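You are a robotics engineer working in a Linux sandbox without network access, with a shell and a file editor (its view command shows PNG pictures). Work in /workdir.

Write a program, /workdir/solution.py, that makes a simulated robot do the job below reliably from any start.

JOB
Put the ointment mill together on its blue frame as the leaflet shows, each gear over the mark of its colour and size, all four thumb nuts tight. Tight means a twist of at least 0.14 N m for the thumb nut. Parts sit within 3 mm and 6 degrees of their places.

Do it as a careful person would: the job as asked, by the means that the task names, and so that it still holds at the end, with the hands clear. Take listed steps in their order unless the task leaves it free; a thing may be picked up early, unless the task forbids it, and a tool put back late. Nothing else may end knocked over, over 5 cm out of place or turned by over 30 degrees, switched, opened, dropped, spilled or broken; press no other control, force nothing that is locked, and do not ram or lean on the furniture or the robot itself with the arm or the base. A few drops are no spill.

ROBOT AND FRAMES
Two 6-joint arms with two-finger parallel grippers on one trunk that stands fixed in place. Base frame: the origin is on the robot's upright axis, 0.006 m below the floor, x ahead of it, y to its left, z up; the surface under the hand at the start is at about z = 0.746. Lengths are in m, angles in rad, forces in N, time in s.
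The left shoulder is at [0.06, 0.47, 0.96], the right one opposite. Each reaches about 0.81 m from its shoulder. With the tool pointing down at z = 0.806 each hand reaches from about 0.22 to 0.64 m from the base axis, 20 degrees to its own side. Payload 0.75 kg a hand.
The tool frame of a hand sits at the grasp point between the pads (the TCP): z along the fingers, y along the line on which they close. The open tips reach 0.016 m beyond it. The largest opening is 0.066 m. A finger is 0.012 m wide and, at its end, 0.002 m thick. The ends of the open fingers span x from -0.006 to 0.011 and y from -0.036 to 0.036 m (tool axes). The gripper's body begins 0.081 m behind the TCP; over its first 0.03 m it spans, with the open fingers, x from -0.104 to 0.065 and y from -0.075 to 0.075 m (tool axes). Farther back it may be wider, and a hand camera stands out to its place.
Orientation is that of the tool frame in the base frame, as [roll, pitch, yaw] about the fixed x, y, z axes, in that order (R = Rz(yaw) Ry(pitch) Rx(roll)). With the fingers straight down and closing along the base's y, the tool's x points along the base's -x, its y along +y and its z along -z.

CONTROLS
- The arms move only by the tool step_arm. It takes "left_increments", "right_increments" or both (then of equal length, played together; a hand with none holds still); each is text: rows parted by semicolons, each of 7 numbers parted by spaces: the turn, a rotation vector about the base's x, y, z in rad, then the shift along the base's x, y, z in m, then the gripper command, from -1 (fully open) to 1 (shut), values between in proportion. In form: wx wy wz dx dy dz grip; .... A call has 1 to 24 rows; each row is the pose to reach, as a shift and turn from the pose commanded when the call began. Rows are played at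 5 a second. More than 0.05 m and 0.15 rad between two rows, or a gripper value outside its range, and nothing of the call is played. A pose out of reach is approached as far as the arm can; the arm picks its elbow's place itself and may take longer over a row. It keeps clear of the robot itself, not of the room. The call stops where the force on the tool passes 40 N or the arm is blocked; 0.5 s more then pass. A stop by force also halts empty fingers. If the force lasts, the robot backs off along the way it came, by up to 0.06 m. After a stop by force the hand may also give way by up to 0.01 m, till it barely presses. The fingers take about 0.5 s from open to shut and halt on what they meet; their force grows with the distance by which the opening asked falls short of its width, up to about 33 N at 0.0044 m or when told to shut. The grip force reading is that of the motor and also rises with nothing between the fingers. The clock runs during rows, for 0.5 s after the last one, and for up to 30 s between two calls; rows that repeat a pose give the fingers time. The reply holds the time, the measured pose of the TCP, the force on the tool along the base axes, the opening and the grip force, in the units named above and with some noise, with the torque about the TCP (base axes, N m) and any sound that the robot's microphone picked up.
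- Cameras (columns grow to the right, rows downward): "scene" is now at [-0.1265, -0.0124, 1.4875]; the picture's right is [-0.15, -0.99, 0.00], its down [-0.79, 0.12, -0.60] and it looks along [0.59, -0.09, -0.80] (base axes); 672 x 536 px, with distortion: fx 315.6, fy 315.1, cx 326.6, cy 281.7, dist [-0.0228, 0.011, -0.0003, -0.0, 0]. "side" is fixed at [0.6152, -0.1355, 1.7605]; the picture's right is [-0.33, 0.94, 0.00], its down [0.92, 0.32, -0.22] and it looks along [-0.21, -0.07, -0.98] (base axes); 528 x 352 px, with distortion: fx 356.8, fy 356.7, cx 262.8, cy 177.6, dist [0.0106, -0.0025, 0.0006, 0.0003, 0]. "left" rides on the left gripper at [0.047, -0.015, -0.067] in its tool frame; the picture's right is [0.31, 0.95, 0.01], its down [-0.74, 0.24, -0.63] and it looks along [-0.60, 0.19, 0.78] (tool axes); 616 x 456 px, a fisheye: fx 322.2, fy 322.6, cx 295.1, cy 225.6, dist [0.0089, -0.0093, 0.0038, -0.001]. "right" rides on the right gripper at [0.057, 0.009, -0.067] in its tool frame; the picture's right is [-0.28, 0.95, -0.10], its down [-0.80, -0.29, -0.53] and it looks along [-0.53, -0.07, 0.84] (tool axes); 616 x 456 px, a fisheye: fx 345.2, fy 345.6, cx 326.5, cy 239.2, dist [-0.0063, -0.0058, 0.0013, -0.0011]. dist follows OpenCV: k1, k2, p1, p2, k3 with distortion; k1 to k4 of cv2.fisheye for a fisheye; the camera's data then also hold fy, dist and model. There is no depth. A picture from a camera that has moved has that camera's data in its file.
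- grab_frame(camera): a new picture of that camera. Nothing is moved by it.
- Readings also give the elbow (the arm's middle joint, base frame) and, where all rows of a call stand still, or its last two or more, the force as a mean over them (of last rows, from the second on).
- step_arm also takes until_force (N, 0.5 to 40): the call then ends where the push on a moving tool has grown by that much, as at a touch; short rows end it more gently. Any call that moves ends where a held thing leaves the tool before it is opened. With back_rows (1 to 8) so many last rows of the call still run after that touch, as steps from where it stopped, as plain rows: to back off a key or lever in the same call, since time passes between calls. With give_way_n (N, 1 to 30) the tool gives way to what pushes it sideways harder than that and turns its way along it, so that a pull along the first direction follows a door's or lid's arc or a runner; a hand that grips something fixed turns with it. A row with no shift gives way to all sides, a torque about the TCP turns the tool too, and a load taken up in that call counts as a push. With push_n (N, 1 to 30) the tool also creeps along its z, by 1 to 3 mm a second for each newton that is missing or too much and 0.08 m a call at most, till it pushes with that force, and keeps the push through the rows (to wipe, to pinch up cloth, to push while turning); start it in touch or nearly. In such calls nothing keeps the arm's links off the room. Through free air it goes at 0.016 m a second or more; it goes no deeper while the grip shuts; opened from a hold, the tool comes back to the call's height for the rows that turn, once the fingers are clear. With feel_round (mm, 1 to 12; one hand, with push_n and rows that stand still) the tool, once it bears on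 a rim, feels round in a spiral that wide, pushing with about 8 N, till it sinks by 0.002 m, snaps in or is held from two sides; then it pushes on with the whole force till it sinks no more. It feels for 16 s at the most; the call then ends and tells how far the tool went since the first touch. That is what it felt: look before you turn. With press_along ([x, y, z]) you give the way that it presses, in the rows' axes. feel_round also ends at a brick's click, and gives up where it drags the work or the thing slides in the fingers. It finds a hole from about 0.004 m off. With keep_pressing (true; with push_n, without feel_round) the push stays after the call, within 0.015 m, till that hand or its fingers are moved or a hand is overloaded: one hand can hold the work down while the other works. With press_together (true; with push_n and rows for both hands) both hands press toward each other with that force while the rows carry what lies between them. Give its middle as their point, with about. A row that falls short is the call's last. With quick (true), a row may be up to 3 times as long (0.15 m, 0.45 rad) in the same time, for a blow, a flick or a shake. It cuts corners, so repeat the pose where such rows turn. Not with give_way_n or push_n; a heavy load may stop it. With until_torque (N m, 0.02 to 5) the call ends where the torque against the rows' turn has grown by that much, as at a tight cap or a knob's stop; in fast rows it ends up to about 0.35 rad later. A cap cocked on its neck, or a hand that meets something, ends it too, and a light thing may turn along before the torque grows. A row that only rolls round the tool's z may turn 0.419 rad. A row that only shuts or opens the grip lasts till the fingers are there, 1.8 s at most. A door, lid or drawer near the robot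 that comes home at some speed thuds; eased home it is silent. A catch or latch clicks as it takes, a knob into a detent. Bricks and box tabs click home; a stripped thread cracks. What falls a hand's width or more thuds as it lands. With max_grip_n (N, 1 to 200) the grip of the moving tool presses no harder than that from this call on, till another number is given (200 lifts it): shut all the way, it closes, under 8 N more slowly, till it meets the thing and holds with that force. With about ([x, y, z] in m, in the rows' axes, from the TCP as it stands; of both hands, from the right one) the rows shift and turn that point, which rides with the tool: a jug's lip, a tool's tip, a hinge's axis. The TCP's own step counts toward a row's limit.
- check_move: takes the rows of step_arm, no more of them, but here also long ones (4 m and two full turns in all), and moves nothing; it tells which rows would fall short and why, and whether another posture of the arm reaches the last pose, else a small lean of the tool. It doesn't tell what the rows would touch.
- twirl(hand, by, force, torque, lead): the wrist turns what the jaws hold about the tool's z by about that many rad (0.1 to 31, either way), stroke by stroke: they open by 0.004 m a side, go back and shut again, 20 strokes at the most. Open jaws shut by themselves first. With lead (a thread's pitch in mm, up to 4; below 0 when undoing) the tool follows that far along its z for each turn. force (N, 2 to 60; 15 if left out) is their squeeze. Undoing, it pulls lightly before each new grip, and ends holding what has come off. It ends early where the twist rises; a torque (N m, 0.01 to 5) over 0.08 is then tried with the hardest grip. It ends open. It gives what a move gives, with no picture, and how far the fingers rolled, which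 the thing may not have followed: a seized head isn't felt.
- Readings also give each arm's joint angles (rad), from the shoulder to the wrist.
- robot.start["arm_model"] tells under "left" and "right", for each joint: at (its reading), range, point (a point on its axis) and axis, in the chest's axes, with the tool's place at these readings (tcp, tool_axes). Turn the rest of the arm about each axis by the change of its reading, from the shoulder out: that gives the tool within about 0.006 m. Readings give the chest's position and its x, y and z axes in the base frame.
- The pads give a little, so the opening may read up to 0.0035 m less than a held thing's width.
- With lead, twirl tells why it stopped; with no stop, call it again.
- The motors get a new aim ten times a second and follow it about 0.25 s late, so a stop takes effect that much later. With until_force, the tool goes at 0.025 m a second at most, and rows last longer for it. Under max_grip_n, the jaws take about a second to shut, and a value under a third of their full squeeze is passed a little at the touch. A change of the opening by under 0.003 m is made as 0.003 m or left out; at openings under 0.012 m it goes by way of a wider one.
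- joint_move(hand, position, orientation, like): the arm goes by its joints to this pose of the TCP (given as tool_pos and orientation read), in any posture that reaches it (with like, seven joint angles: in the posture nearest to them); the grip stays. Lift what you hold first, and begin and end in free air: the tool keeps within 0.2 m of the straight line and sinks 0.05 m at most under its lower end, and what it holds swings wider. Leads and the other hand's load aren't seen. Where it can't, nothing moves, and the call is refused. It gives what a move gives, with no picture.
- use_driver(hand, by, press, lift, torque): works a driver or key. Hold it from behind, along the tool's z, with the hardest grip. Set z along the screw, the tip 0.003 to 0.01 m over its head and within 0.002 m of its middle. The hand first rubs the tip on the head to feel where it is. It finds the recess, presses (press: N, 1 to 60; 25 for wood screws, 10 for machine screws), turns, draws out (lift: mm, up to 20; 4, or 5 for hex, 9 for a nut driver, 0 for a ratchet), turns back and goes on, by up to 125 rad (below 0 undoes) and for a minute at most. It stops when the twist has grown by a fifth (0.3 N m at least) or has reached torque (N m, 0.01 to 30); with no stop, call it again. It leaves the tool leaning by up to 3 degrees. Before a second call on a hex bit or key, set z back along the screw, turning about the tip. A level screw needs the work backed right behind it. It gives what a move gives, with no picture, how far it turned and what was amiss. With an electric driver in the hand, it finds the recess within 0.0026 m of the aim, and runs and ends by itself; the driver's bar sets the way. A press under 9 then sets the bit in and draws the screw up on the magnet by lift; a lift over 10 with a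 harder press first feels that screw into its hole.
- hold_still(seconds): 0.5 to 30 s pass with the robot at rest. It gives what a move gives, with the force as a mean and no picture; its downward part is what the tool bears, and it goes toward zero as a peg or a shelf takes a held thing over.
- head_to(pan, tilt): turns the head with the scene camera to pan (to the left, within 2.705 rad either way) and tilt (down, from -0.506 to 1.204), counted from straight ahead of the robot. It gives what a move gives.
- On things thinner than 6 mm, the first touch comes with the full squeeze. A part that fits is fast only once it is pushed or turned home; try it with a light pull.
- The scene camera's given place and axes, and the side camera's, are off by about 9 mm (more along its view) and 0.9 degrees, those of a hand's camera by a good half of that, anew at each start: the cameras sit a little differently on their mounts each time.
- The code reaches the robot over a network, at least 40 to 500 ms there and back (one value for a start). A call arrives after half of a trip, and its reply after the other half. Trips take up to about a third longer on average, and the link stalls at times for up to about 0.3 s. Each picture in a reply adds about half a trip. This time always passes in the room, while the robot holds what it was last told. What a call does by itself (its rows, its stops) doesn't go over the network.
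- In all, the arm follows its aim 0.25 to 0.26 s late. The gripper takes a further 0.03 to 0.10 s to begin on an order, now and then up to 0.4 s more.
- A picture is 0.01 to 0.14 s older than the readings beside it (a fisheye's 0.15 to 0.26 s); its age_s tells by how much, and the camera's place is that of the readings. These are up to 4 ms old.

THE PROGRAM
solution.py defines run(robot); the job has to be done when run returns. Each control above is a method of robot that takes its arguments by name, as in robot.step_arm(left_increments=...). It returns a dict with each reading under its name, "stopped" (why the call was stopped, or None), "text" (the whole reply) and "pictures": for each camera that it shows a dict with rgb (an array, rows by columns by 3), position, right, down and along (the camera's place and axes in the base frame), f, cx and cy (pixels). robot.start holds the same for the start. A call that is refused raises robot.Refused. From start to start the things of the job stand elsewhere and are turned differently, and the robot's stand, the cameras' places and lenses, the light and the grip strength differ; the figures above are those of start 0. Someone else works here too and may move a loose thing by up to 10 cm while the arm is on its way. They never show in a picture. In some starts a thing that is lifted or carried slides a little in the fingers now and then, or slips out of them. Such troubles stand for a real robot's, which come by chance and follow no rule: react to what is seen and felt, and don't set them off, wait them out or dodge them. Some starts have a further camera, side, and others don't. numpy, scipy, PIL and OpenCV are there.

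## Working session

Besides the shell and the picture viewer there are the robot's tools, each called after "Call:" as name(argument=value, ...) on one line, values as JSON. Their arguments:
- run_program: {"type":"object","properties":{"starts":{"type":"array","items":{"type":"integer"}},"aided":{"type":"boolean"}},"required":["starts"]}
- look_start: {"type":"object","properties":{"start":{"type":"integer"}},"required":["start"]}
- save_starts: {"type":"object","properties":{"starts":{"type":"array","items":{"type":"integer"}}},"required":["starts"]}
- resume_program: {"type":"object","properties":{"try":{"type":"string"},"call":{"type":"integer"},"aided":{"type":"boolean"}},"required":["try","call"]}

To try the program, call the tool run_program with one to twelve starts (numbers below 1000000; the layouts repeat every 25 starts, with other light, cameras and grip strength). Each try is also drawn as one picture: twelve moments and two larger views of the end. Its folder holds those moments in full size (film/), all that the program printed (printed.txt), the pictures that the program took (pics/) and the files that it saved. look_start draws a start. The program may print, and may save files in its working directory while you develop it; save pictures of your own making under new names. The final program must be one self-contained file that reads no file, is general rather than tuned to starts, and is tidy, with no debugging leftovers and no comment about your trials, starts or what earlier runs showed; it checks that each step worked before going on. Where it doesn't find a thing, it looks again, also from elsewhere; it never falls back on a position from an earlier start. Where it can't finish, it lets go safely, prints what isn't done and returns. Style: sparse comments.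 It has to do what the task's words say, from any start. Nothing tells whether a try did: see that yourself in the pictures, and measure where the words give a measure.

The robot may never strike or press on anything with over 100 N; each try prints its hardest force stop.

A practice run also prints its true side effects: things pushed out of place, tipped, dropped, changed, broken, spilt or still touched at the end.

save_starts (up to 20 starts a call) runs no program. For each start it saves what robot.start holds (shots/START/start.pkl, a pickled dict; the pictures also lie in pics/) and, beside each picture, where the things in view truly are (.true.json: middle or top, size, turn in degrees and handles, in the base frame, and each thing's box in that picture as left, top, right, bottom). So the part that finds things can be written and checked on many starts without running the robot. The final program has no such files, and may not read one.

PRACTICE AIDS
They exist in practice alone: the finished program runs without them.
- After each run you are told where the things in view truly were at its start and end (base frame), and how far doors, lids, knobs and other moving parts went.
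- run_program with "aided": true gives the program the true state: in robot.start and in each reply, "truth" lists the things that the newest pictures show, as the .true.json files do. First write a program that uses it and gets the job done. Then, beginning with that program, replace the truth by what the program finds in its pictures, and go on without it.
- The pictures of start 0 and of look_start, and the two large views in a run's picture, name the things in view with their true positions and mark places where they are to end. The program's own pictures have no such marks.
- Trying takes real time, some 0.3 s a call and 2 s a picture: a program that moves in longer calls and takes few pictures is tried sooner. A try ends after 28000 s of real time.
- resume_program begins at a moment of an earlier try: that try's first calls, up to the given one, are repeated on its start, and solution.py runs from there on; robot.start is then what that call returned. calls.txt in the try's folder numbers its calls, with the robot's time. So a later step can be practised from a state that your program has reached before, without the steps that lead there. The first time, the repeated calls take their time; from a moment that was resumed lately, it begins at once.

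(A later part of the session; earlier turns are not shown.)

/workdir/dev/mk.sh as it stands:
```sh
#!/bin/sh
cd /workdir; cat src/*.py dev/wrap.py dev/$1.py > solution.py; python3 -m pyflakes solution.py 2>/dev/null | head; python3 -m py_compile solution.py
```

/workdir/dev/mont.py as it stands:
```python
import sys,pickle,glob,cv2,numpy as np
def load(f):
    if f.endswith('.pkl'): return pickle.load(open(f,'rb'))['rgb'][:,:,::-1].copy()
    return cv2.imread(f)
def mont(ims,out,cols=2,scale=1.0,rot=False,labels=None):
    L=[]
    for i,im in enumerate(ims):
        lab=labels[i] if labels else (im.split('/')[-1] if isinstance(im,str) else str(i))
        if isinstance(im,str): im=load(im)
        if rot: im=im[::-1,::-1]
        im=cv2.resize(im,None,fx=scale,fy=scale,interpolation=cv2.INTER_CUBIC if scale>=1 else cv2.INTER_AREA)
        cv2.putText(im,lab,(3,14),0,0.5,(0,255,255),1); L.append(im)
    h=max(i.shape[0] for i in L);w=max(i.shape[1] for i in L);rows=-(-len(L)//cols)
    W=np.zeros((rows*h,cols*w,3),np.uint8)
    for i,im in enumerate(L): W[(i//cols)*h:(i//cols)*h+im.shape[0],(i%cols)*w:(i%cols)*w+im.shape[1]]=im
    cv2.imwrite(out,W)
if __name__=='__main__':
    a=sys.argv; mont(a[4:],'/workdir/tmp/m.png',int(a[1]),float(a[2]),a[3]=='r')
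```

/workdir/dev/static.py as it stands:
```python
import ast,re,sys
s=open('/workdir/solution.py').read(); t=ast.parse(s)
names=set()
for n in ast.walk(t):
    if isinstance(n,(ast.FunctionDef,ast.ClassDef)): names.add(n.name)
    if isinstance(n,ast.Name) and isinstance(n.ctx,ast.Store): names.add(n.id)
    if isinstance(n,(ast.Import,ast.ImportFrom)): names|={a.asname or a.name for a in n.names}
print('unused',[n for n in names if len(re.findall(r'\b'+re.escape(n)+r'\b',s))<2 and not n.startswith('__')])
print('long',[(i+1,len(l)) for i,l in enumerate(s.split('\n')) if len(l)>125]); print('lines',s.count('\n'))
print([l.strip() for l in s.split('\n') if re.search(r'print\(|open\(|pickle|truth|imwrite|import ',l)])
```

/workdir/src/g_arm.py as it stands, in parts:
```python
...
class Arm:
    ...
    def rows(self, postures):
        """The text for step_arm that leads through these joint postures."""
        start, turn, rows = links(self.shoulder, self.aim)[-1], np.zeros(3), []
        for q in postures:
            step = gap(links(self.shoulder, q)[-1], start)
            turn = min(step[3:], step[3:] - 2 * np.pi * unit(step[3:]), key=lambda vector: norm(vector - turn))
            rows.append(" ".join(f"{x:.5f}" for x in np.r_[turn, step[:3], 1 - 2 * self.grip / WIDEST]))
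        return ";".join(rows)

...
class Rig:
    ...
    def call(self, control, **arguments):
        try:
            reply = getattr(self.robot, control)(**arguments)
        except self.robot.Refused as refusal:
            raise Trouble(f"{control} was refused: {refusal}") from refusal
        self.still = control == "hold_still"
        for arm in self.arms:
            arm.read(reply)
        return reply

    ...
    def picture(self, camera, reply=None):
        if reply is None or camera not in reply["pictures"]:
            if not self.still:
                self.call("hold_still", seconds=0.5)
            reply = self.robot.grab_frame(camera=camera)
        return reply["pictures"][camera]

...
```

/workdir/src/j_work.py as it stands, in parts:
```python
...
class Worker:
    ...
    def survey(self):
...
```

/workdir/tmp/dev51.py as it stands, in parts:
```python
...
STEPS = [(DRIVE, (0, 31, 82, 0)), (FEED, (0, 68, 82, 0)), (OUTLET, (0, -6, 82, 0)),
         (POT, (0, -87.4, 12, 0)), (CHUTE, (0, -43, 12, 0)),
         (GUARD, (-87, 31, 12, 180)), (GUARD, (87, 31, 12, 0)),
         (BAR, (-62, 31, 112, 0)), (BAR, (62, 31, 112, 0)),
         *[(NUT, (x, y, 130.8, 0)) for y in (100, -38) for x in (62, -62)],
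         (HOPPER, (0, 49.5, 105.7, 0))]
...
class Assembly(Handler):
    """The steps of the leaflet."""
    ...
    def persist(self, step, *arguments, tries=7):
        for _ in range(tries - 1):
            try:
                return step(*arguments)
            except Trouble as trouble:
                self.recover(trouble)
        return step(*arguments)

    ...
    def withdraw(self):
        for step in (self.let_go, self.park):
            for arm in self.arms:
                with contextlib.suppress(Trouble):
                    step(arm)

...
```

View /workdir/runs/052_start311/film.png

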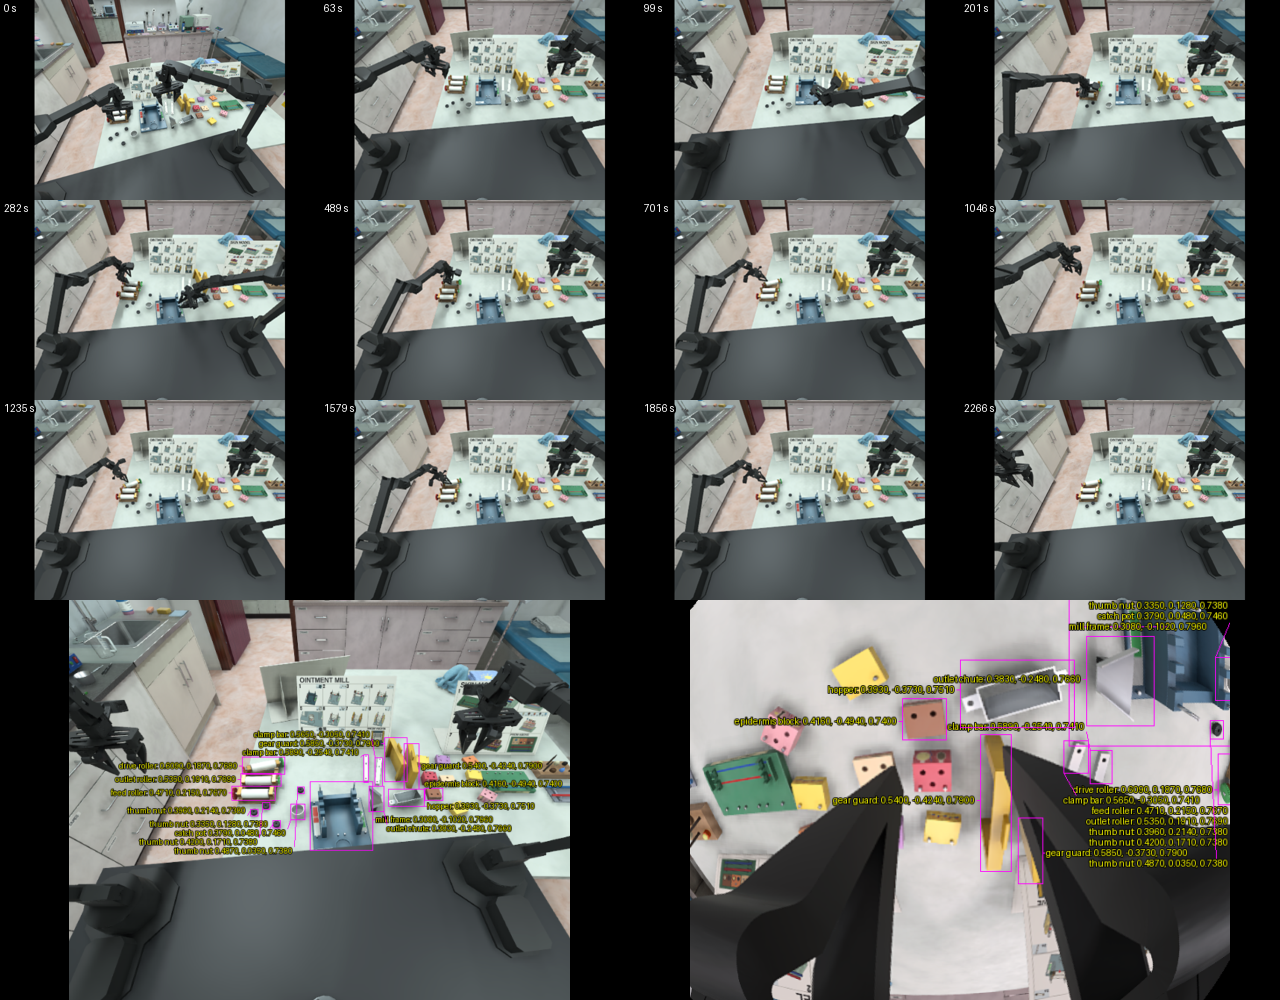

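```bash
cd /workdir && P=runs/052_start311/pics; python3 dev/mont.py 4 0.55 n $(for n in 195 207 215 219 228 232 242 246 253 268 276 281 294 303 313 335; do echo $P/${n}_left.png; done); sed -n '168,196p' runs/052_start311/calls.txt | sed 's/ s / /; s/step_arm/S/; s/hold_still/H/; s/grab_frame/G/' | tr '\n' ';'
```

```text
168 285.9 G;169 287.1 S;170 288.1 S;171 289.1 S;172 290.3 S;173 291.3 S;174 292.3 S;175 293.3 S;176 294.6 S;177 296.3 S;178 297.4 H;179 297.5 G;180 301.9 S;181 304.3 S;182 305.5 S;183 307.5 S;184 310.8 S;185 311.6 joint_move;186 312.7 H;187 312.8 G;188 316.8 S;189 317.9 H;190 318.0 G;191 323.6 S;192 325.4 S;193 326.5 H;194 326.5 G;195 362.0 S;196 363.0 S;
```

View /workdir/tmp/m.png

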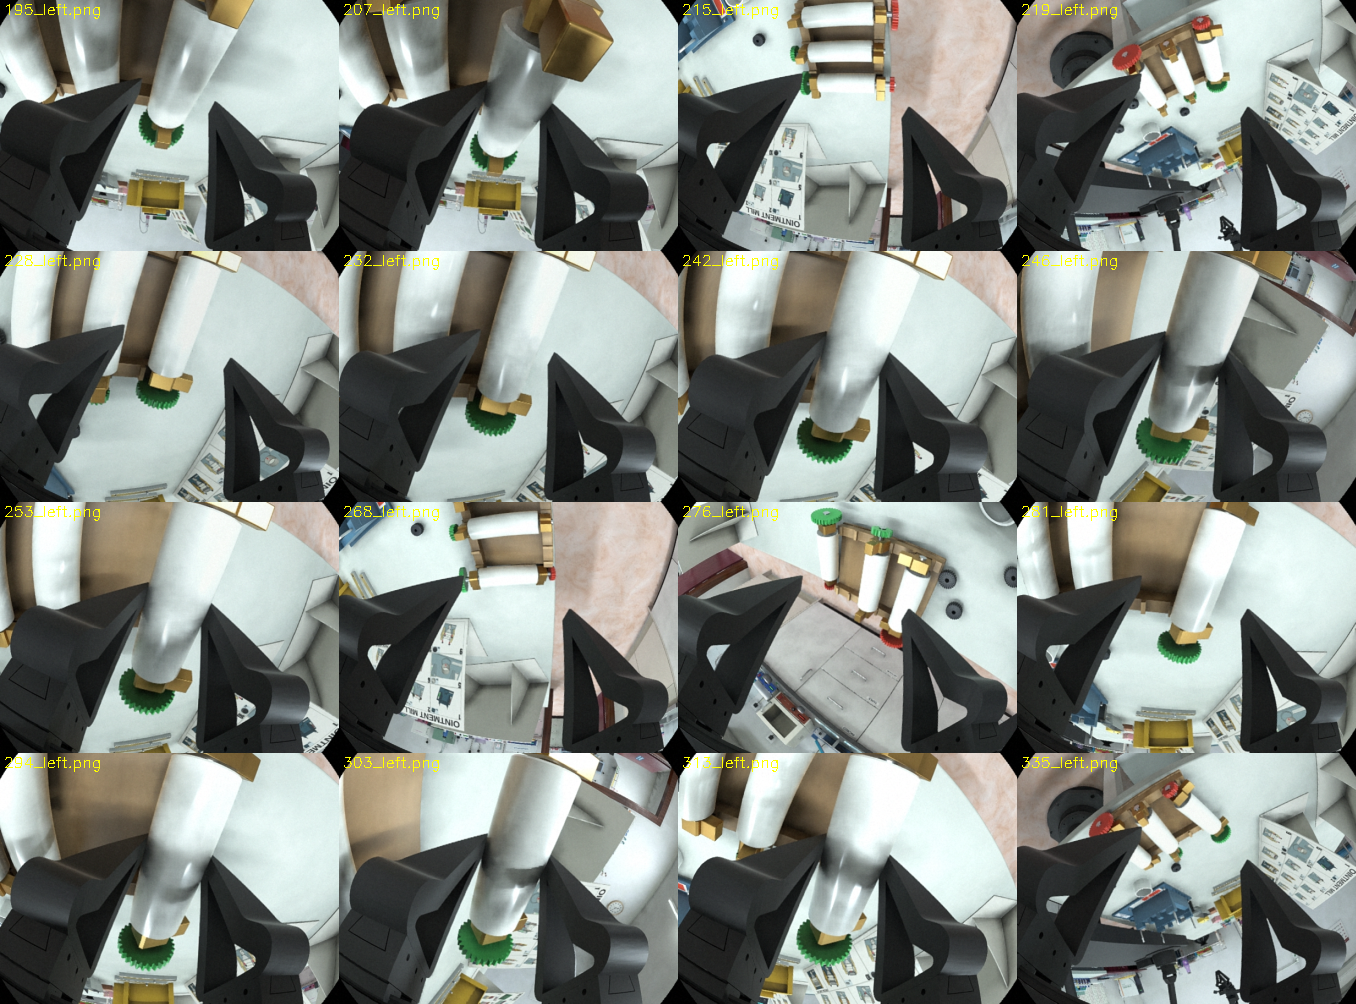

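```bash
cd /workdir && cat > dev/s10.py <<'E'
def scenario(robot):
    job = Assembly(robot); job.survey(); job.persist(job.bring_rollers); job.persist(job.bring_frame)
    try: job.persist(job.complete, *STEPS[0], tries=3)
    except Trouble as t: print(t)
    job.withdraw()
E
diff -r src tmp/src_051; dev/mk.sh s10
```

```text
(no output)
```

Call:
run_program(starts=[311], aided=true)

```text
start 311: the program ran to its end; ended at 337 s after 211 calls; force stops 1, the hardest at 40 N; side effects: none; picture: runs/053_start311/film.png
truly, at the start (base frame, m): mill frame middle [0.498, -0.108, 0.796], turned -94.0 degrees; drive roller middle [0.669, 0.134, 0.77], turned -98.0 degrees; feed roller middle [0.548, 0.157, 0.769], turned -98.0 degrees; outlet roller middle [0.607, 0.135, 0.772], turned -98.0 degrees; clamp bar middle [0.589, -0.254, 0.741], turned -102.0 degrees; gear guard middle [0.585, -0.373, 0.79], turned -87.0 degrees; clamp bar middle [0.565, -0.305, 0.741], turned -108.0 degrees; gear guard middle [0.54, -0.424, 0.79], turned 80.0 degrees; hopper middle [0.393, -0.373, 0.751], turned -81.0 degrees; outlet chute middle [0.383, -0.248, 0.766], turned -4.0 degrees; catch pot middle [0.379, 0.048, 0.746], turned -95.0 degrees; thumb nut middle [0.335, 0.128, 0.738], turned -165.0 degrees; thumb nut middle [0.396, 0.214, 0.738], turned 160.0 degrees; thumb nut middle [0.422, 0.171, 0.738], turned -169.0 degrees; thumb nut middle [0.449, 0.102, 0.738], turned 162.0 degrees; roller cradle middle [0.608, 0.142, 0.745], turned -98.0 degrees
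truly, at the end (base frame, m): mill frame middle [0.312, -0.101, 0.796], turned -90.0 degrees; drive roller middle [0.343, -0.102, 0.815], turned -90.0 degrees; feed roller middle [0.495, 0.193, 0.769], turned -99.0 degrees; outlet roller middle [0.555, 0.166, 0.772], turned -99.0 degrees; clamp bar middle [0.589, -0.254, 0.741], turned -102.0 degrees; gear guard middle [0.585, -0.373, 0.79], turned -87.0 degrees; clamp bar middle [0.565, -0.305, 0.741], turned -108.0 degrees; gear guard middle [0.54, -0.424, 0.79], turned 80.0 degrees; hopper middle [0.393, -0.373, 0.751], turned -81.0 degrees; outlet chute middle [0.383, -0.248, 0.766], turned -4.0 degrees; catch pot middle [0.379, 0.048, 0.746], turned -95.0 degrees; thumb nut middle [0.335, 0.128, 0.738], turned -165.0 degrees; thumb nut middle [0.396, 0.214, 0.738], turned 160.0 degrees; thumb nut middle [0.422, 0.171, 0.738], turned -169.0 degrees; thumb nut middle [0.488, 0.036, 0.738], turned 162.0 degrees; epidermis block middle [0.416, -0.494, 0.74], turned -95.0 degrees
calls 211 wall 514 cpu 127 MB 545
```

```bash
cd /workdir && cp tmp/final_051.py solution.py; d=$(ls -d runs/05*_start311 | tail -1); echo $d; sed -n '/ install /,$p' $d/log.txt | grep -v "=best_carry\|=track\|=settle True\|search_table\|slow\|reach_for\|let_go right" | cut -c1-135 | sed 's/  */ /g; s/the force on the tool passed its limit//' | head -60
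```

```text
runs/053_start311
 154 256 install drive roller (0,31,82,0)
 154 256 misfit drive roller 141.95 [-264.8 273.4 -45.1 0.3 0.2 -9. ]
 154 256 pick drive roller <left c0.4 lean24 drop0>
 156 265 =travel left [594.7 171.3 826.5]@-27 [-4.6 4.3 6.1 0.6 1. -0.2]
 165 274 =settle False 1 [ 1.1 -0.9 4.9 -0.3 -0.8 0.1] b [ 0 -22 -5 -3 -6 -1] q3 0.82
 169 278 =settle False 4 [-0.3 0.6 -0.7 -0.2 -1. 0.4] b [ 0 -23 -7 -7 -6 2] q3 0.83
 170 279 =set_grip left 0.00 34.80
 173 281 fit_in drive roller (0,31,82,0)
 174 286 =travel right [ 330. -450. 1060.]@0 [-1.4 1. -3.9 0. 1.7 0.1]
 175 287 !! step_arm stopped in row 4 (left hand):  at 40 N (the readings are from after the
 177 297 =travel left [334.9 -97.1 860.7]@-17 [ 3.3 8. 39.3 1.3 -1.3 0.4]
 177 297 =vantage right [ 361.4 -258.9 929.9]@152
 179 302 =travel right [ 361.4 -258.9 929.9]@152 [ 0. -1.3 5.8 0.1 0.2 -0.2]
 182 303 =follow_mill True ['0.77/712'] [ 1.1 0.7 0.3 0.1 -0.1 0.2] [ 0.1 -0.1 -0.3 -0.1 0. 0.1] vs truth [-4.7 1.2 2. ] y
 182 303 insert drive roller . (left,right)
 187 307 =follow_mill True ['0.76/657'] [ 0. -0. 0.3 0. -0. 0. ] [ 0. -0. 0. -0. 0. 0.] vs truth [-4.7 1.1 2.1] yaw -8
 198 320 =sink 9 [ 0.1 -1.2 0.3 0.1 -0.7 0.1]
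 201 321 =follow_mill True ['0.74/658'] [ 0.2 -0.4 -0. 0.1 -0. -0. ] [ 0.2 -0.2 0. 0. 0. -0. ] vs truth [-4.4 0.8 2.1] 
 201 321 misfit drive roller 0.34 [ 0.9 -0.1 0.3 1. -0.1 0.1]
 201 321 release drive roller frame [ 338.1 -100. 812.8]@-89
 203 324 =set_grip left 44.55 44.70
 207 327 =follow_mill True ['0.75/780'] [ 0.3 0.5 0.3 -0. -0. 0.1] [-0.1 0.3 0. -0. 0. 0. ] vs truth [-4.5 1.1 2.1] y
 207 327 misfit drive roller 0.57 [ 1.4 0.4 0.4 0.2 0.3 -0.1]
 207 327 withdraw
 207 327 let_go left
 210 334 =travel left [ 330. 450. 1060.]@0 [ 0.7 0. -1.6 0.3 1.2 -0.2]
 211 337 =travel right [ 330. -450. 1060.]@0 [-0.6 3.4 -3.5 0.3 1.6 0.3]
```

```bash
cd /workdir && cmp solution.py tmp/final_051.py && echo same && python3 dev/static.py; wc -l solution.py; ls runs | tail -20; grep -n "#" solution.py | head -80
```

```text
same
unused ['run']
long []
lines 2635
['import contextlib', 'import copy', 'import itertools', 'from collections import namedtuple', 'import cv2', 'import numpy as np', 'from scipy.spatial import ConvexHull', 'from scipy.spatial.transform import Rotation', 'print(f"Giving up: {trouble}.")', 'print(f"Not done: {undone}." if undone else "The mill is together and its four thumb nuts are tight.")']
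2635 solution.py
049_start302
049_start303
050_start303
051_start303
051_start304
051_start305
051_start306
051_start307
051_start308
051_start309
051_start310
052_start311
052_start312
052_start313
052_start314
052_start315
052_start316
052_start317
052_start318
053_start311
26:# ---------------------------------------------------------------- poses
114:# ---------------------------------------------------------------- shapes
271:# ---------------------------------------------------------------- the kit (mm; x right, y to the rear, z up)
376:# ---------------------------------------------------------------- the hand (mm, tool axes)
419:# ---------------------------------------------------------------- how each part is held and where it goes
525:# The leaflet's steps: a part, and where it is set on the frame (x, y, z in mm, turn in degrees).
534:# ---------------------------------------------------------------- what is known, and how well
701:# ---------------------------------------------------------------- pictures
704:# For each paint, the range of hue, saturation and brightness against the room's white.
746:        # Where a channel is overexposed, a colour looks paler than it is.
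749:        # In the shade, black takes on the tint of what stands beside it.
869:# ---------------------------------------------------------------- fitting bodies to pictures
937:    # Where the picture is overexposed, a missing edge says little.
1037:# ---------------------------------------------------------------- the arms
1212:            # A nearly straight elbow has to go slowly, or its friction reads as a blow.
1349:# ---------------------------------------------------------------- the things on the table
1353:# Plain shapes have to agree better with the pictures, since much else is a little like them.
1468:        # The chute's tray has nearly the colour of the table.
1597:# ---------------------------------------------------------------- planning
1697:            # The rollers nearly touch, so the fingers may have to let one slide the last bit down its slots.
1878:            # The frame turns only as it travels, and lags behind the hands.
1926:# ---------------------------------------------------------------- moving about and looking
2052:            # A part that is still missing may lie under another, and show once that is gone.
2121:# ---------------------------------------------------------------- taking hold and letting go
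2230:            # A nut that doesn't come up again has caught its thread.
2246:        # A nut sits only a little way on its stud, so the hand must not spring up with it.
2362:            # On a nut that turns no farther, weak fingers begin to roll off sideways.
2373:            # A raised hand goes on rising as it rolls, and would take a nut that hasn't caught its thread off the stud.
2396:# ---------------------------------------------------------------- the job
```

Call:
run_program(starts=[319,320,321,322])

```text
start 319: the program ran to its end; ended at 1826 s after 1209 calls; force stops 1, the hardest at 40 N; side effects: none; picture: runs/054_start319/film.png
truly, at the start (base frame, m): mill frame middle [0.491, -0.111, 0.803], turned -87.0 degrees; drive roller middle [0.641, 0.099, 0.777], turned -101.0 degrees; feed roller middle [0.522, 0.13, 0.776], turned -101.0 degrees; outlet roller middle [0.579, 0.104, 0.779], turned -101.0 degrees; clamp bar middle [0.599, -0.272, 0.747], turned -100.0 degrees; gear guard middle [0.613, -0.371, 0.797], turned -94.0 degrees; clamp bar middle [0.562, -0.329, 0.747], turned -90.0 degrees; gear guard middle [0.601, -0.448, 0.797], turned 74.0 degrees; hopper middle [0.415, -0.386, 0.758], turned -111.0 degrees; outlet chute middle [0.381, -0.286, 0.773], turned 8.0 degrees; catch pot middle [0.291, -0.086, 0.753], turned -90.0 degrees; thumb nut middle [0.343, 0.078, 0.745], turned 132.0 degrees; thumb nut middle [0.386, 0.194, 0.745], turned 160.0 degrees; thumb nut middle [0.294, 0.129, 0.745], turned 159.0 degrees; thumb nut middle [0.439, 0.057, 0.745], turned -167.0 degrees; dermis block middle [0.503, -0.5, 0.76], turned -90.0 degrees
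truly, at the end (base frame, m): mill frame middle [0.306, -0.091, 0.803], turned -90.0 degrees; drive roller middle [0.336, -0.092, 0.822], turned -90.0 degrees; feed roller middle [0.374, -0.083, 0.822], turned -90.0 degrees; outlet roller middle [0.3, -0.099, 0.824], turned -90.0 degrees; clamp bar middle [0.337, -0.152, 0.859], turned -90.0 degrees; gear guard middle [0.337, -0.177, 0.809], turned -90.0 degrees; clamp bar middle [0.337, -0.028, 0.859], turned -90.0 degrees; gear guard middle [0.336, -0.004, 0.809], turned 90.0 degrees; hopper middle [0.356, -0.089, 0.863], turned -90.0 degrees; outlet chute middle [0.257, -0.091, 0.785], turned -89.0 degrees; catch pot middle [0.22, -0.091, 0.765], turned 41.0 degrees; thumb nut middle [0.405, -0.029, 0.869], turned 67.0 degrees; thumb nut middle [0.268, -0.153, 0.869], turned -146.0 degrees; thumb nut middle [0.405, -0.152, 0.869], turned 25.0 degrees; thumb nut middle [0.268, -0.029, 0.869], turned 75.0 degrees; epidermis block middle [0.415, -0.506, 0.746], turned -82.0 degrees
The mill is together and its four thumb nuts are tight.

start 320: the program ran to its end; ended at 1939 s after 1229 calls; force stops 0; side effects: none; picture: runs/054_start320/film.png
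truly, at the start (base frame, m): mill frame middle [0.524, -0.063, 0.804], turned -86.0 degrees; drive roller middle [0.661, 0.157, 0.778], turned -82.0 degrees; feed roller middle [0.543, 0.147, 0.778], turned -82.0 degrees; outlet roller middle [0.603, 0.141, 0.78], turned -82.0 degrees; clamp bar middle [0.585, -0.23, 0.75], turned -79.0 degrees; gear guard middle [0.584, -0.351, 0.798], turned -77.0 degrees; clamp bar middle [0.586, -0.281, 0.75], turned -67.0 degrees; gear guard middle [0.639, -0.392, 0.798], turned 92.0 degrees; hopper middle [0.316, -0.203, 0.76], turned -73.0 degrees; outlet chute middle [0.455, -0.222, 0.775], turned -13.0 degrees; catch pot middle [0.33, 0.017, 0.756], turned -85.0 degrees; thumb nut middle [0.357, 0.194, 0.748], turned -178.0 degrees; thumb nut middle [0.444, 0.227, 0.748], turned -163.0 degrees; thumb nut middle [0.337, 0.091, 0.748], turned -168.0 degrees; thumb nut middle [0.421, 0.139, 0.748], turned 172.0 degrees; roller cradle middle [0.602, 0.148, 0.754], turned -82.0 degrees
truly, at the end (base frame, m): mill frame middle [0.306, -0.035, 0.804], turned -89.0 degrees; drive roller middle [0.336, -0.036, 0.822], turned -89.0 degrees; feed roller middle [0.371, -0.027, 0.822], turned -89.0 degrees; outlet roller middle [0.301, -0.044, 0.824], turned -89.0 degrees; clamp bar middle [0.337, -0.093, 0.857], turned -89.0 degrees; gear guard middle [0.337, -0.117, 0.809], turned -89.0 degrees; clamp bar middle [0.335, 0.025, 0.857], turned -89.0 degrees; gear guard middle [0.335, 0.048, 0.809], turned 91.0 degrees; hopper middle [0.354, -0.033, 0.861], turned -89.0 degrees; outlet chute middle [0.26, -0.036, 0.787], turned -89.0 degrees; catch pot middle [0.223, -0.037, 0.767], turned 146.0 degrees; thumb nut middle [0.402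, -0.093, 0.867], turned 31.0 degrees; thumb nut middle [0.271, -0.095, 0.867], turned 20.0 degrees; thumb nut middle [0.269, 0.023, 0.867], turned 108.0 degrees; thumb nut middle [0.4, 0.025, 0.867], turned 164.0 degrees; epidermis block middle [0.424, -0.442, 0.749], turned -111.0 degrees
The mill is together and its four thumb nuts are tight.

start 321: the program ran to its end; ended at 1598 s after 1151 calls; force stops 0; side effects: none; picture: runs/054_start321/film.png
truly, at the start (base frame, m): mill frame middle [0.488, -0.035, 0.803], turned -96.0 degrees; drive roller middle [0.609, 0.159, 0.778], turned -97.0 degrees; feed roller middle [0.494, 0.179, 0.777], turned -97.0 degrees; outlet roller middle [0.55, 0.158, 0.779], turned -97.0 degrees; clamp bar middle [0.528, -0.198, 0.75], turned -75.0 degrees; gear guard middle [0.569, -0.288, 0.797], turned -84.0 degrees; clamp bar middle [0.536, -0.25, 0.75], turned -81.0 degrees; gear guard middle [0.509, -0.354, 0.797], turned 106.0 degrees; hopper middle [0.377, -0.279, 0.76], turned -88.0 degrees; outlet chute middle [0.303, -0.048, 0.774], turned 21.0 degrees; catch pot middle [0.318, 0.061, 0.755], turned -106.0 degrees; thumb nut middle [0.347, 0.245, 0.747], turned 144.0 degrees; thumb nut middle [0.351, 0.195, 0.747], turned 169.0 degrees; thumb nut middle [0.305, 0.176, 0.747], turned 162.0 degrees; thumb nut middle [0.409, 0.155, 0.747], turned -174.0 degrees; roller cradle middle [0.551, 0.165, 0.754], turned -97.0 degrees
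truly, at the end (base frame, m): mill frame middle [0.303, -0.034, 0.803], turned -90.0 degrees; drive roller middle [0.333, -0.035, 0.821], turned -90.0 degrees; feed roller middle [0.367, -0.027, 0.821], turned -90.0 degrees; outlet roller middle [0.298, -0.04, 0.823], turned -90.0 degrees; clamp bar middle [0.333, 0.025, 0.856], turned -90.0 degrees; gear guard middle [0.333, -0.117, 0.808], turned -90.0 degrees; clamp bar middle [0.333, -0.092, 0.856], turned -90.0 degrees; gear guard middle [0.332, 0.048, 0.808], turned 90.0 degrees; hopper middle [0.351, -0.033, 0.86], turned -90.0 degrees; outlet chute middle [0.257, -0.034, 0.786], turned -91.0 degrees; catch pot middle [0.221, -0.035, 0.766], turned 125.0 degrees; thumb nut middle [0.398, -0.093, 0.865], turned -81.0 degrees; thumb nut middle [0.267, -0.093, 0.865], turned 58.0 degrees; thumb nut middle [0.267, 0.024, 0.865], turned 93.0 degrees; thumb nut middle [0.398, 0.024, 0.865], turned 120.0 degrees; epidermis block middle [0.36, -0.421, 0.748], turned -51.0 degrees
The mill is together and its four thumb nuts are tight.

start 322: the program ran to its end; ended at 1913 s after 1182 calls; force stops 0; side effects: none; picture: runs/054_start322/film.png
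truly, at the start (base frame, m): mill frame middle [0.471, -0.08, 0.809], turned -90.0 degrees; drive roller middle [0.65, 0.142, 0.784], turned -101.0 degrees; feed roller middle [0.537, 0.17, 0.784], turned -101.0 degrees; outlet roller middle [0.592, 0.146, 0.786], turned -101.0 degrees; clamp bar middle [0.59, -0.247, 0.757], turned -83.0 degrees; gear guard middle [0.556, -0.365, 0.803], turned -92.0 degrees; clamp bar middle [0.552, -0.309, 0.757], turned -91.0 degrees; gear guard middle [0.587, -0.415, 0.803], turned 79.0 degrees; hopper middle [0.387, -0.363, 0.766], turned -118.0 degrees; outlet chute middle [0.411, -0.24, 0.781], turned -17.0 degrees; catch pot middle [0.386, 0.079, 0.762], turned -90.0 degrees; thumb nut middle [0.349, 0.198, 0.754], turned 157.0 degrees; thumb nut middle [0.436, 0.218, 0.754], turned 169.0 degrees; thumb nut middle [0.44, 0.121, 0.754], turned -161.0 degrees; thumb nut middle [0.401, 0.184, 0.754], turned 158.0 degrees; roller cradle middle [0.593, 0.153, 0.76], turned -101.0 degrees
truly, at the end (base frame, m): mill frame middle [0.302, -0.089, 0.809], turned -89.0 degrees; drive roller middle [0.331, -0.09, 0.827], turned -89.0 degrees; feed roller middle [0.365, -0.081, 0.827], turned -89.0 degrees; outlet roller middle [0.297, -0.096, 0.829], turned -88.0 degrees; clamp bar middle [0.332, -0.146, 0.861], turned -88.0 degrees; gear guard middle [0.333, -0.169, 0.814], turned -89.0 degrees; clamp bar middle [0.33, -0.03, 0.861], turned -89.0 degrees; gear guard middle [0.33, -0.008, 0.814], turned 91.0 degrees; hopper middle [0.349, -0.087, 0.865], turned -89.0 degrees; outlet chute middle [0.257, -0.09, 0.792], turned -90.0 degrees; catch pot middle [0.221, -0.092, 0.773], turned 141.0 degrees; thumb nut middle [0.265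, -0.032, 0.87], turned -96.0 degrees; thumb nut middle [0.396, -0.145, 0.87], turned 38.0 degrees; thumb nut middle [0.394, -0.029, 0.87], turned -13.0 degrees; thumb nut middle [0.268, -0.148, 0.87], turned 63.0 degrees; epidermis block middle [0.381, -0.492, 0.757], turned -127.0 degrees
The mill is together and its four thumb nuts are tight.
```

```bash
cd /workdir && cat dev/chk.py && cat > tmp/end.txt <<'EOF'
truly, at the end (base frame, m): mill frame middle [0.306, -0.091, 0.803], turned -90.0 degrees; drive roller middle [0.336, -0.092, 0.822], turned -90.0 degrees; feed roller middle [0.374, -0.083, 0.822], turned -90.0 degrees; outlet roller middle [0.3, -0.099, 0.824], turned -90.0 degrees; clamp bar middle [0.337, -0.152, 0.859], turned -90.0 degrees; gear guard middle [0.337, -0.177, 0.809], turned -90.0 degrees; clamp bar middle [0.337, -0.028, 0.859], turned -90.0 degrees; gear guard middle [0.336, -0.004, 0.809], turned 90.0 degrees; hopper middle [0.356, -0.089, 0.863], turned -90.0 degrees; outlet chute middle [0.257, -0.091, 0.785], turned -89.0 degrees; catch pot middle [0.22, -0.091, 0.765], turned 41.0 degrees; thumb nut middle [0.405, -0.029, 0.869], turned 67.0 degrees; thumb nut middle [0.268, -0.153, 0.869], turned -146.0 degrees; thumb nut middle [0.405, -0.152, 0.869], turned 25.0 degrees; thumb nut middle [0.268, -0.029, 0.869], turned 75.0 degrees; epidermis block middle [0.415, -0.506, 0.746], turned -82.0 degrees
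truly, at the end (base frame, m): mill frame middle [0.306, -0.035, 0.804], turned -89.0 degrees; drive roller middle [0.336, -0.036, 0.822], turned -89.0 degrees; feed roller middle [0.371, -0.027, 0.822], turned -89.0 degrees; outlet roller middle [0.301, -0.044, 0.824], turned -89.0 degrees; clamp bar middle [0.337, -0.093, 0.857], turned -89.0 degrees; gear guard middle [0.337, -0.117, 0.809], turned -89.0 degrees; clamp bar middle [0.335, 0.025, 0.857], turned -89.0 degrees; gear guard middle [0.335, 0.048, 0.809], turned 91.0 degrees; hopper middle [0.354, -0.033, 0.861], turned -89.0 degrees; outlet chute middle [0.26, -0.036, 0.787], turned -89.0 degrees; catch pot middle [0.223, -0.037, 0.767], turned 146.0 degrees; thumb nut middle [0.402, -0.093, 0.867], turned 31.0 degrees; thumb nut middle [0.271, -0.095, 0.867], turned 20.0 degrees; thumb nut middle [0.269, 0.023, 0.867], turned 108.0 degrees; thumb nut middle [0.4, 0.025, 0.867], turned 164.0 degrees; epidermis block middle [0.424, -0.442, 0.749], turned -111.0 degrees
truly, at the end (base frame, m): mill frame middle [0.303, -0.034, 0.803], turned -90.0 degrees; drive roller middle [0.333, -0.035, 0.821], turned -90.0 degrees; feed roller middle [0.367, -0.027, 0.821], turned -90.0 degrees; outlet roller middle [0.298, -0.04, 0.823], turned -90.0 degrees; clamp bar middle [0.333, 0.025, 0.856], turned -90.0 degrees; gear guard middle [0.333, -0.117, 0.808], turned -90.0 degrees; clamp bar middle [0.333, -0.092, 0.856], turned -90.0 degrees; gear guard middle [0.332, 0.048, 0.808], turned 90.0 degrees; hopper middle [0.351, -0.033, 0.86], turned -90.0 degrees; outlet chute middle [0.257, -0.034, 0.786], turned -91.0 degrees; catch pot middle [0.221, -0.035, 0.766], turned 125.0 degrees; thumb nut middle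 [0.398, -0.093, 0.865], turned -81.0 degrees; thumb nut middle [0.267, -0.093, 0.865], turned 58.0 degrees; thumb nut middle [0.267, 0.024, 0.865], turned 93.0 degrees; thumb nut middle [0.398, 0.024, 0.865], turned 120.0 degrees; epidermis block middle [0.36, -0.421, 0.748], turned -51.0 degrees
truly, at the end (base frame, m): mill frame middle [0.302, -0.089, 0.809], turned -89.0 degrees; drive roller middle [0.331, -0.09, 0.827], turned -89.0 degrees; feed roller middle [0.365, -0.081, 0.827], turned -89.0 degrees; outlet roller middle [0.297, -0.096, 0.829], turned -88.0 degrees; clamp bar middle [0.332, -0.146, 0.861], turned -88.0 degrees; gear guard middle [0.333, -0.169, 0.814], turned -89.0 degrees; clamp bar middle [0.33, -0.03, 0.861], turned -89.0 degrees; gear guard middle [0.33, -0.008, 0.814], turned 91.0 degrees; hopper middle [0.349, -0.087, 0.865], turned -89.0 degrees; outlet chute middle [0.257, -0.09, 0.792], turned -90.0 degrees; catch pot middle [0.221, -0.092, 0.773], turned 141.0 degrees; thumb nut middle [0.265, -0.032, 0.87], turned -96.0 degrees; thumb nut middle [0.396, -0.145, 0.87], turned 38.0 degrees; thumb nut middle [0.394, -0.029, 0.87], turned -13.0 degrees; thumb nut middle [0.268, -0.148, 0.87], turned 63.0 degrees; epidermis block middle [0.381, -0.492, 0.757], turned -127.0 degrees
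EOF
python3 dev/chk.py tmp/end.txt; cmp solution.py tmp/final_051.py && echo same
```

```text
# lines: start | frame x y z yaw ; kind x y z yaw ; ...   (mm)
import sys,numpy as np
np.set_printoptions(precision=1,suppress=True,linewidth=200)
R={}
for l in open(sys.argv[1]):
    n,rest=l.split('|'); P=[p.split() for p in rest.split(';')]; F=np.array(P[0][1:],float)
    P=[(p[0],np.array(p[1:],float)) for p in P[1:]]
    N=np.array([p[:2] for k,p in P if k=='n']); s=np.linalg.norm(N-N.mean(0),axis=1).mean()/np.hypot(62,69)
    a=np.radians(F[3]); M=np.array([[np.cos(a),np.sin(a),0],[-np.sin(a),np.cos(a),0],[0,0,1]]); R[n]={}
    for k,p in P:
        q=M@(p[:3]-F[:3])/s; key=k+('+-'[int(q[0]<0)] if k in 'bgn' else '')+('rf'[int(q[1]<30)] if k=='n' else '')
        R[n][key]=np.r_[q,((p[3]-F[3]+90)%(180 if k=='h' else 360)-90) if len(p)>3 else 0,s]
med={k:np.median([r[k] for r in R.values()],0) for k in next(iter(R.values()))}
for k,v in med.items(): print(k,v[:4],end='; ')
print()
for n,r in R.items():
    d={k:np.linalg.norm(r[k][:3]-med[k][:3])*r[k][4] for k in med}; k=max(d,key=d.get)
    print(n,len(r),'parts; worst',k,'%.1f mm'%d[k],'worst turn %.0f'%max(abs(r[k][3]-med[k][3]) for k in med),'nut heights',np.array([(r[k][2]-med[k][2]) for k in med if k[0]=='n']))
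sameTraceback (most recent call last):
  File "/workdir/dev/chk.py", line 6, in <module>
    n,rest=l.split('|'); P=[p.split() for p in rest.split(';')]; F=np.array(P[0][1:],float)
    ^^^^^^
ValueError: not enough values to unpack (expected 2, got 1)
```

View /workdir/runs/054_start319/film.png

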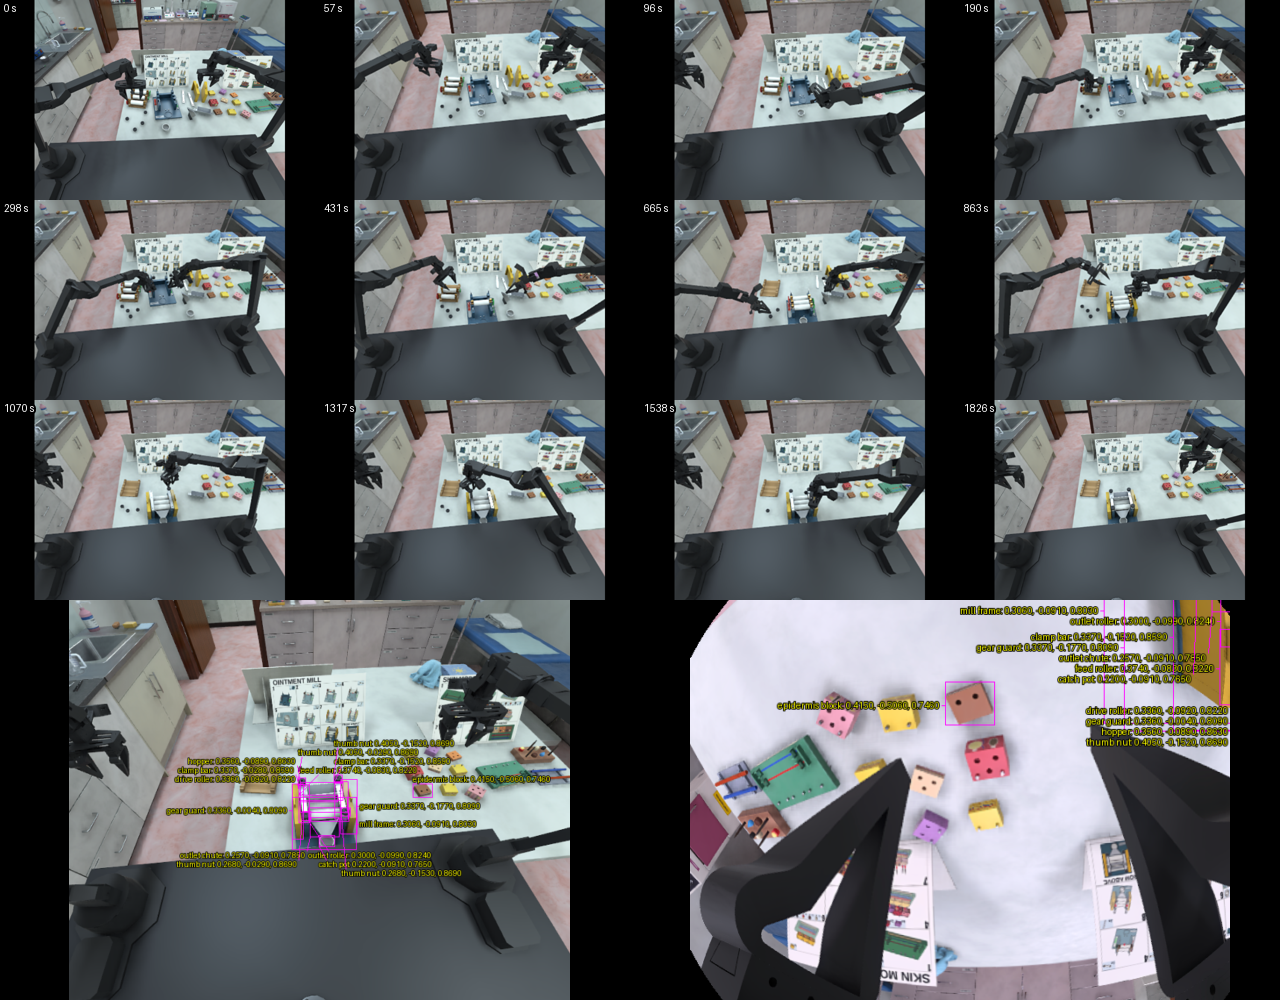

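```bash
cd /workdir && python3 - <<'EOF'
import re
K={'mill frame':'F','drive roller':'d','feed roller':'f','outlet roller':'o','clamp bar':'b','gear guard':'g','hopper':'h','outlet chute':'c','catch pot':'p','thumb nut':'n'}
out=[]
for n,l in zip((319,320,321,322),open('tmp/end.txt')):
    P=[]
    for name,x,y,z,t in re.findall(r'([a-z ]+) middle \[([-\d.]+), ([-\d.]+), ([-\d.]+)\], turned ([-\d.]+)',l):
        k=K.get(name.strip())
        if k: P.append(f"{k} {float(x)*1000:.0f} {float(y)*1000:.0f} {float(z)*1000:.0f}"+('' if k in 'pn' else f" {t}"))
    out.append(f"{n} | "+' ; '.join(P))
open('tmp/end2.txt','w').write('\n'.join(out)+'\n')
EOF
python3 dev/chk.py tmp/end2.txt; for s in 319 320 321 322; do cat runs/054_start$s/printed.txt; done; grep -n "open(\|pickle\|truth\|imwrite" solution.py
```

```text
d [ 1.3 31.3 19.1  0. ]; f [-7.4 68.  19.1  0. ]; o [ 7.7 -5.5 21.1  0. ]; b+ [61.5 31.4 55.9  0. ]; g+ [86.7 31.4  5.3  0. ]; b- [-62.6  31.4  55.9   0. ]; g- [-86.7  31.1   5.3 180. ]; h [-1.2 50.5 60.1  0. ]; c [  0.1 -48.5 -18.   -0.5]; p [  0.8 -86.7 -38.8   0. ]; n-r [-61.9  99.8  65.9   0. ]; n+f [ 62.4 -38.   65.9   0. ]; n+r [62.  99.8 65.9  0. ]; n-f [-61.7 -38.1  65.9   0. ]; 
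319  14 parts; worst g- 1.4 mm worst turn 2 nut heights [0.5 0.5 0.5 0.5]
320  14 parts; worst o 1.6 mm worst turn 0 nut heights [0.4 0.4 0.4 0.4]
321  14 parts; worst o 1.3 mm worst turn 0 nut heights [-0.4 -0.4 -0.4 -0.4]
322  14 parts; worst p 0.8 mm worst turn 1 nut heights [-0.5 -0.5 -0.5 -0.5]
The mill is together and its four thumb nuts are tight.
The mill is together and its four thumb nuts are tight.
The mill is together and its four thumb nuts are tight.
The mill is together and its four thumb nuts are tight.
```

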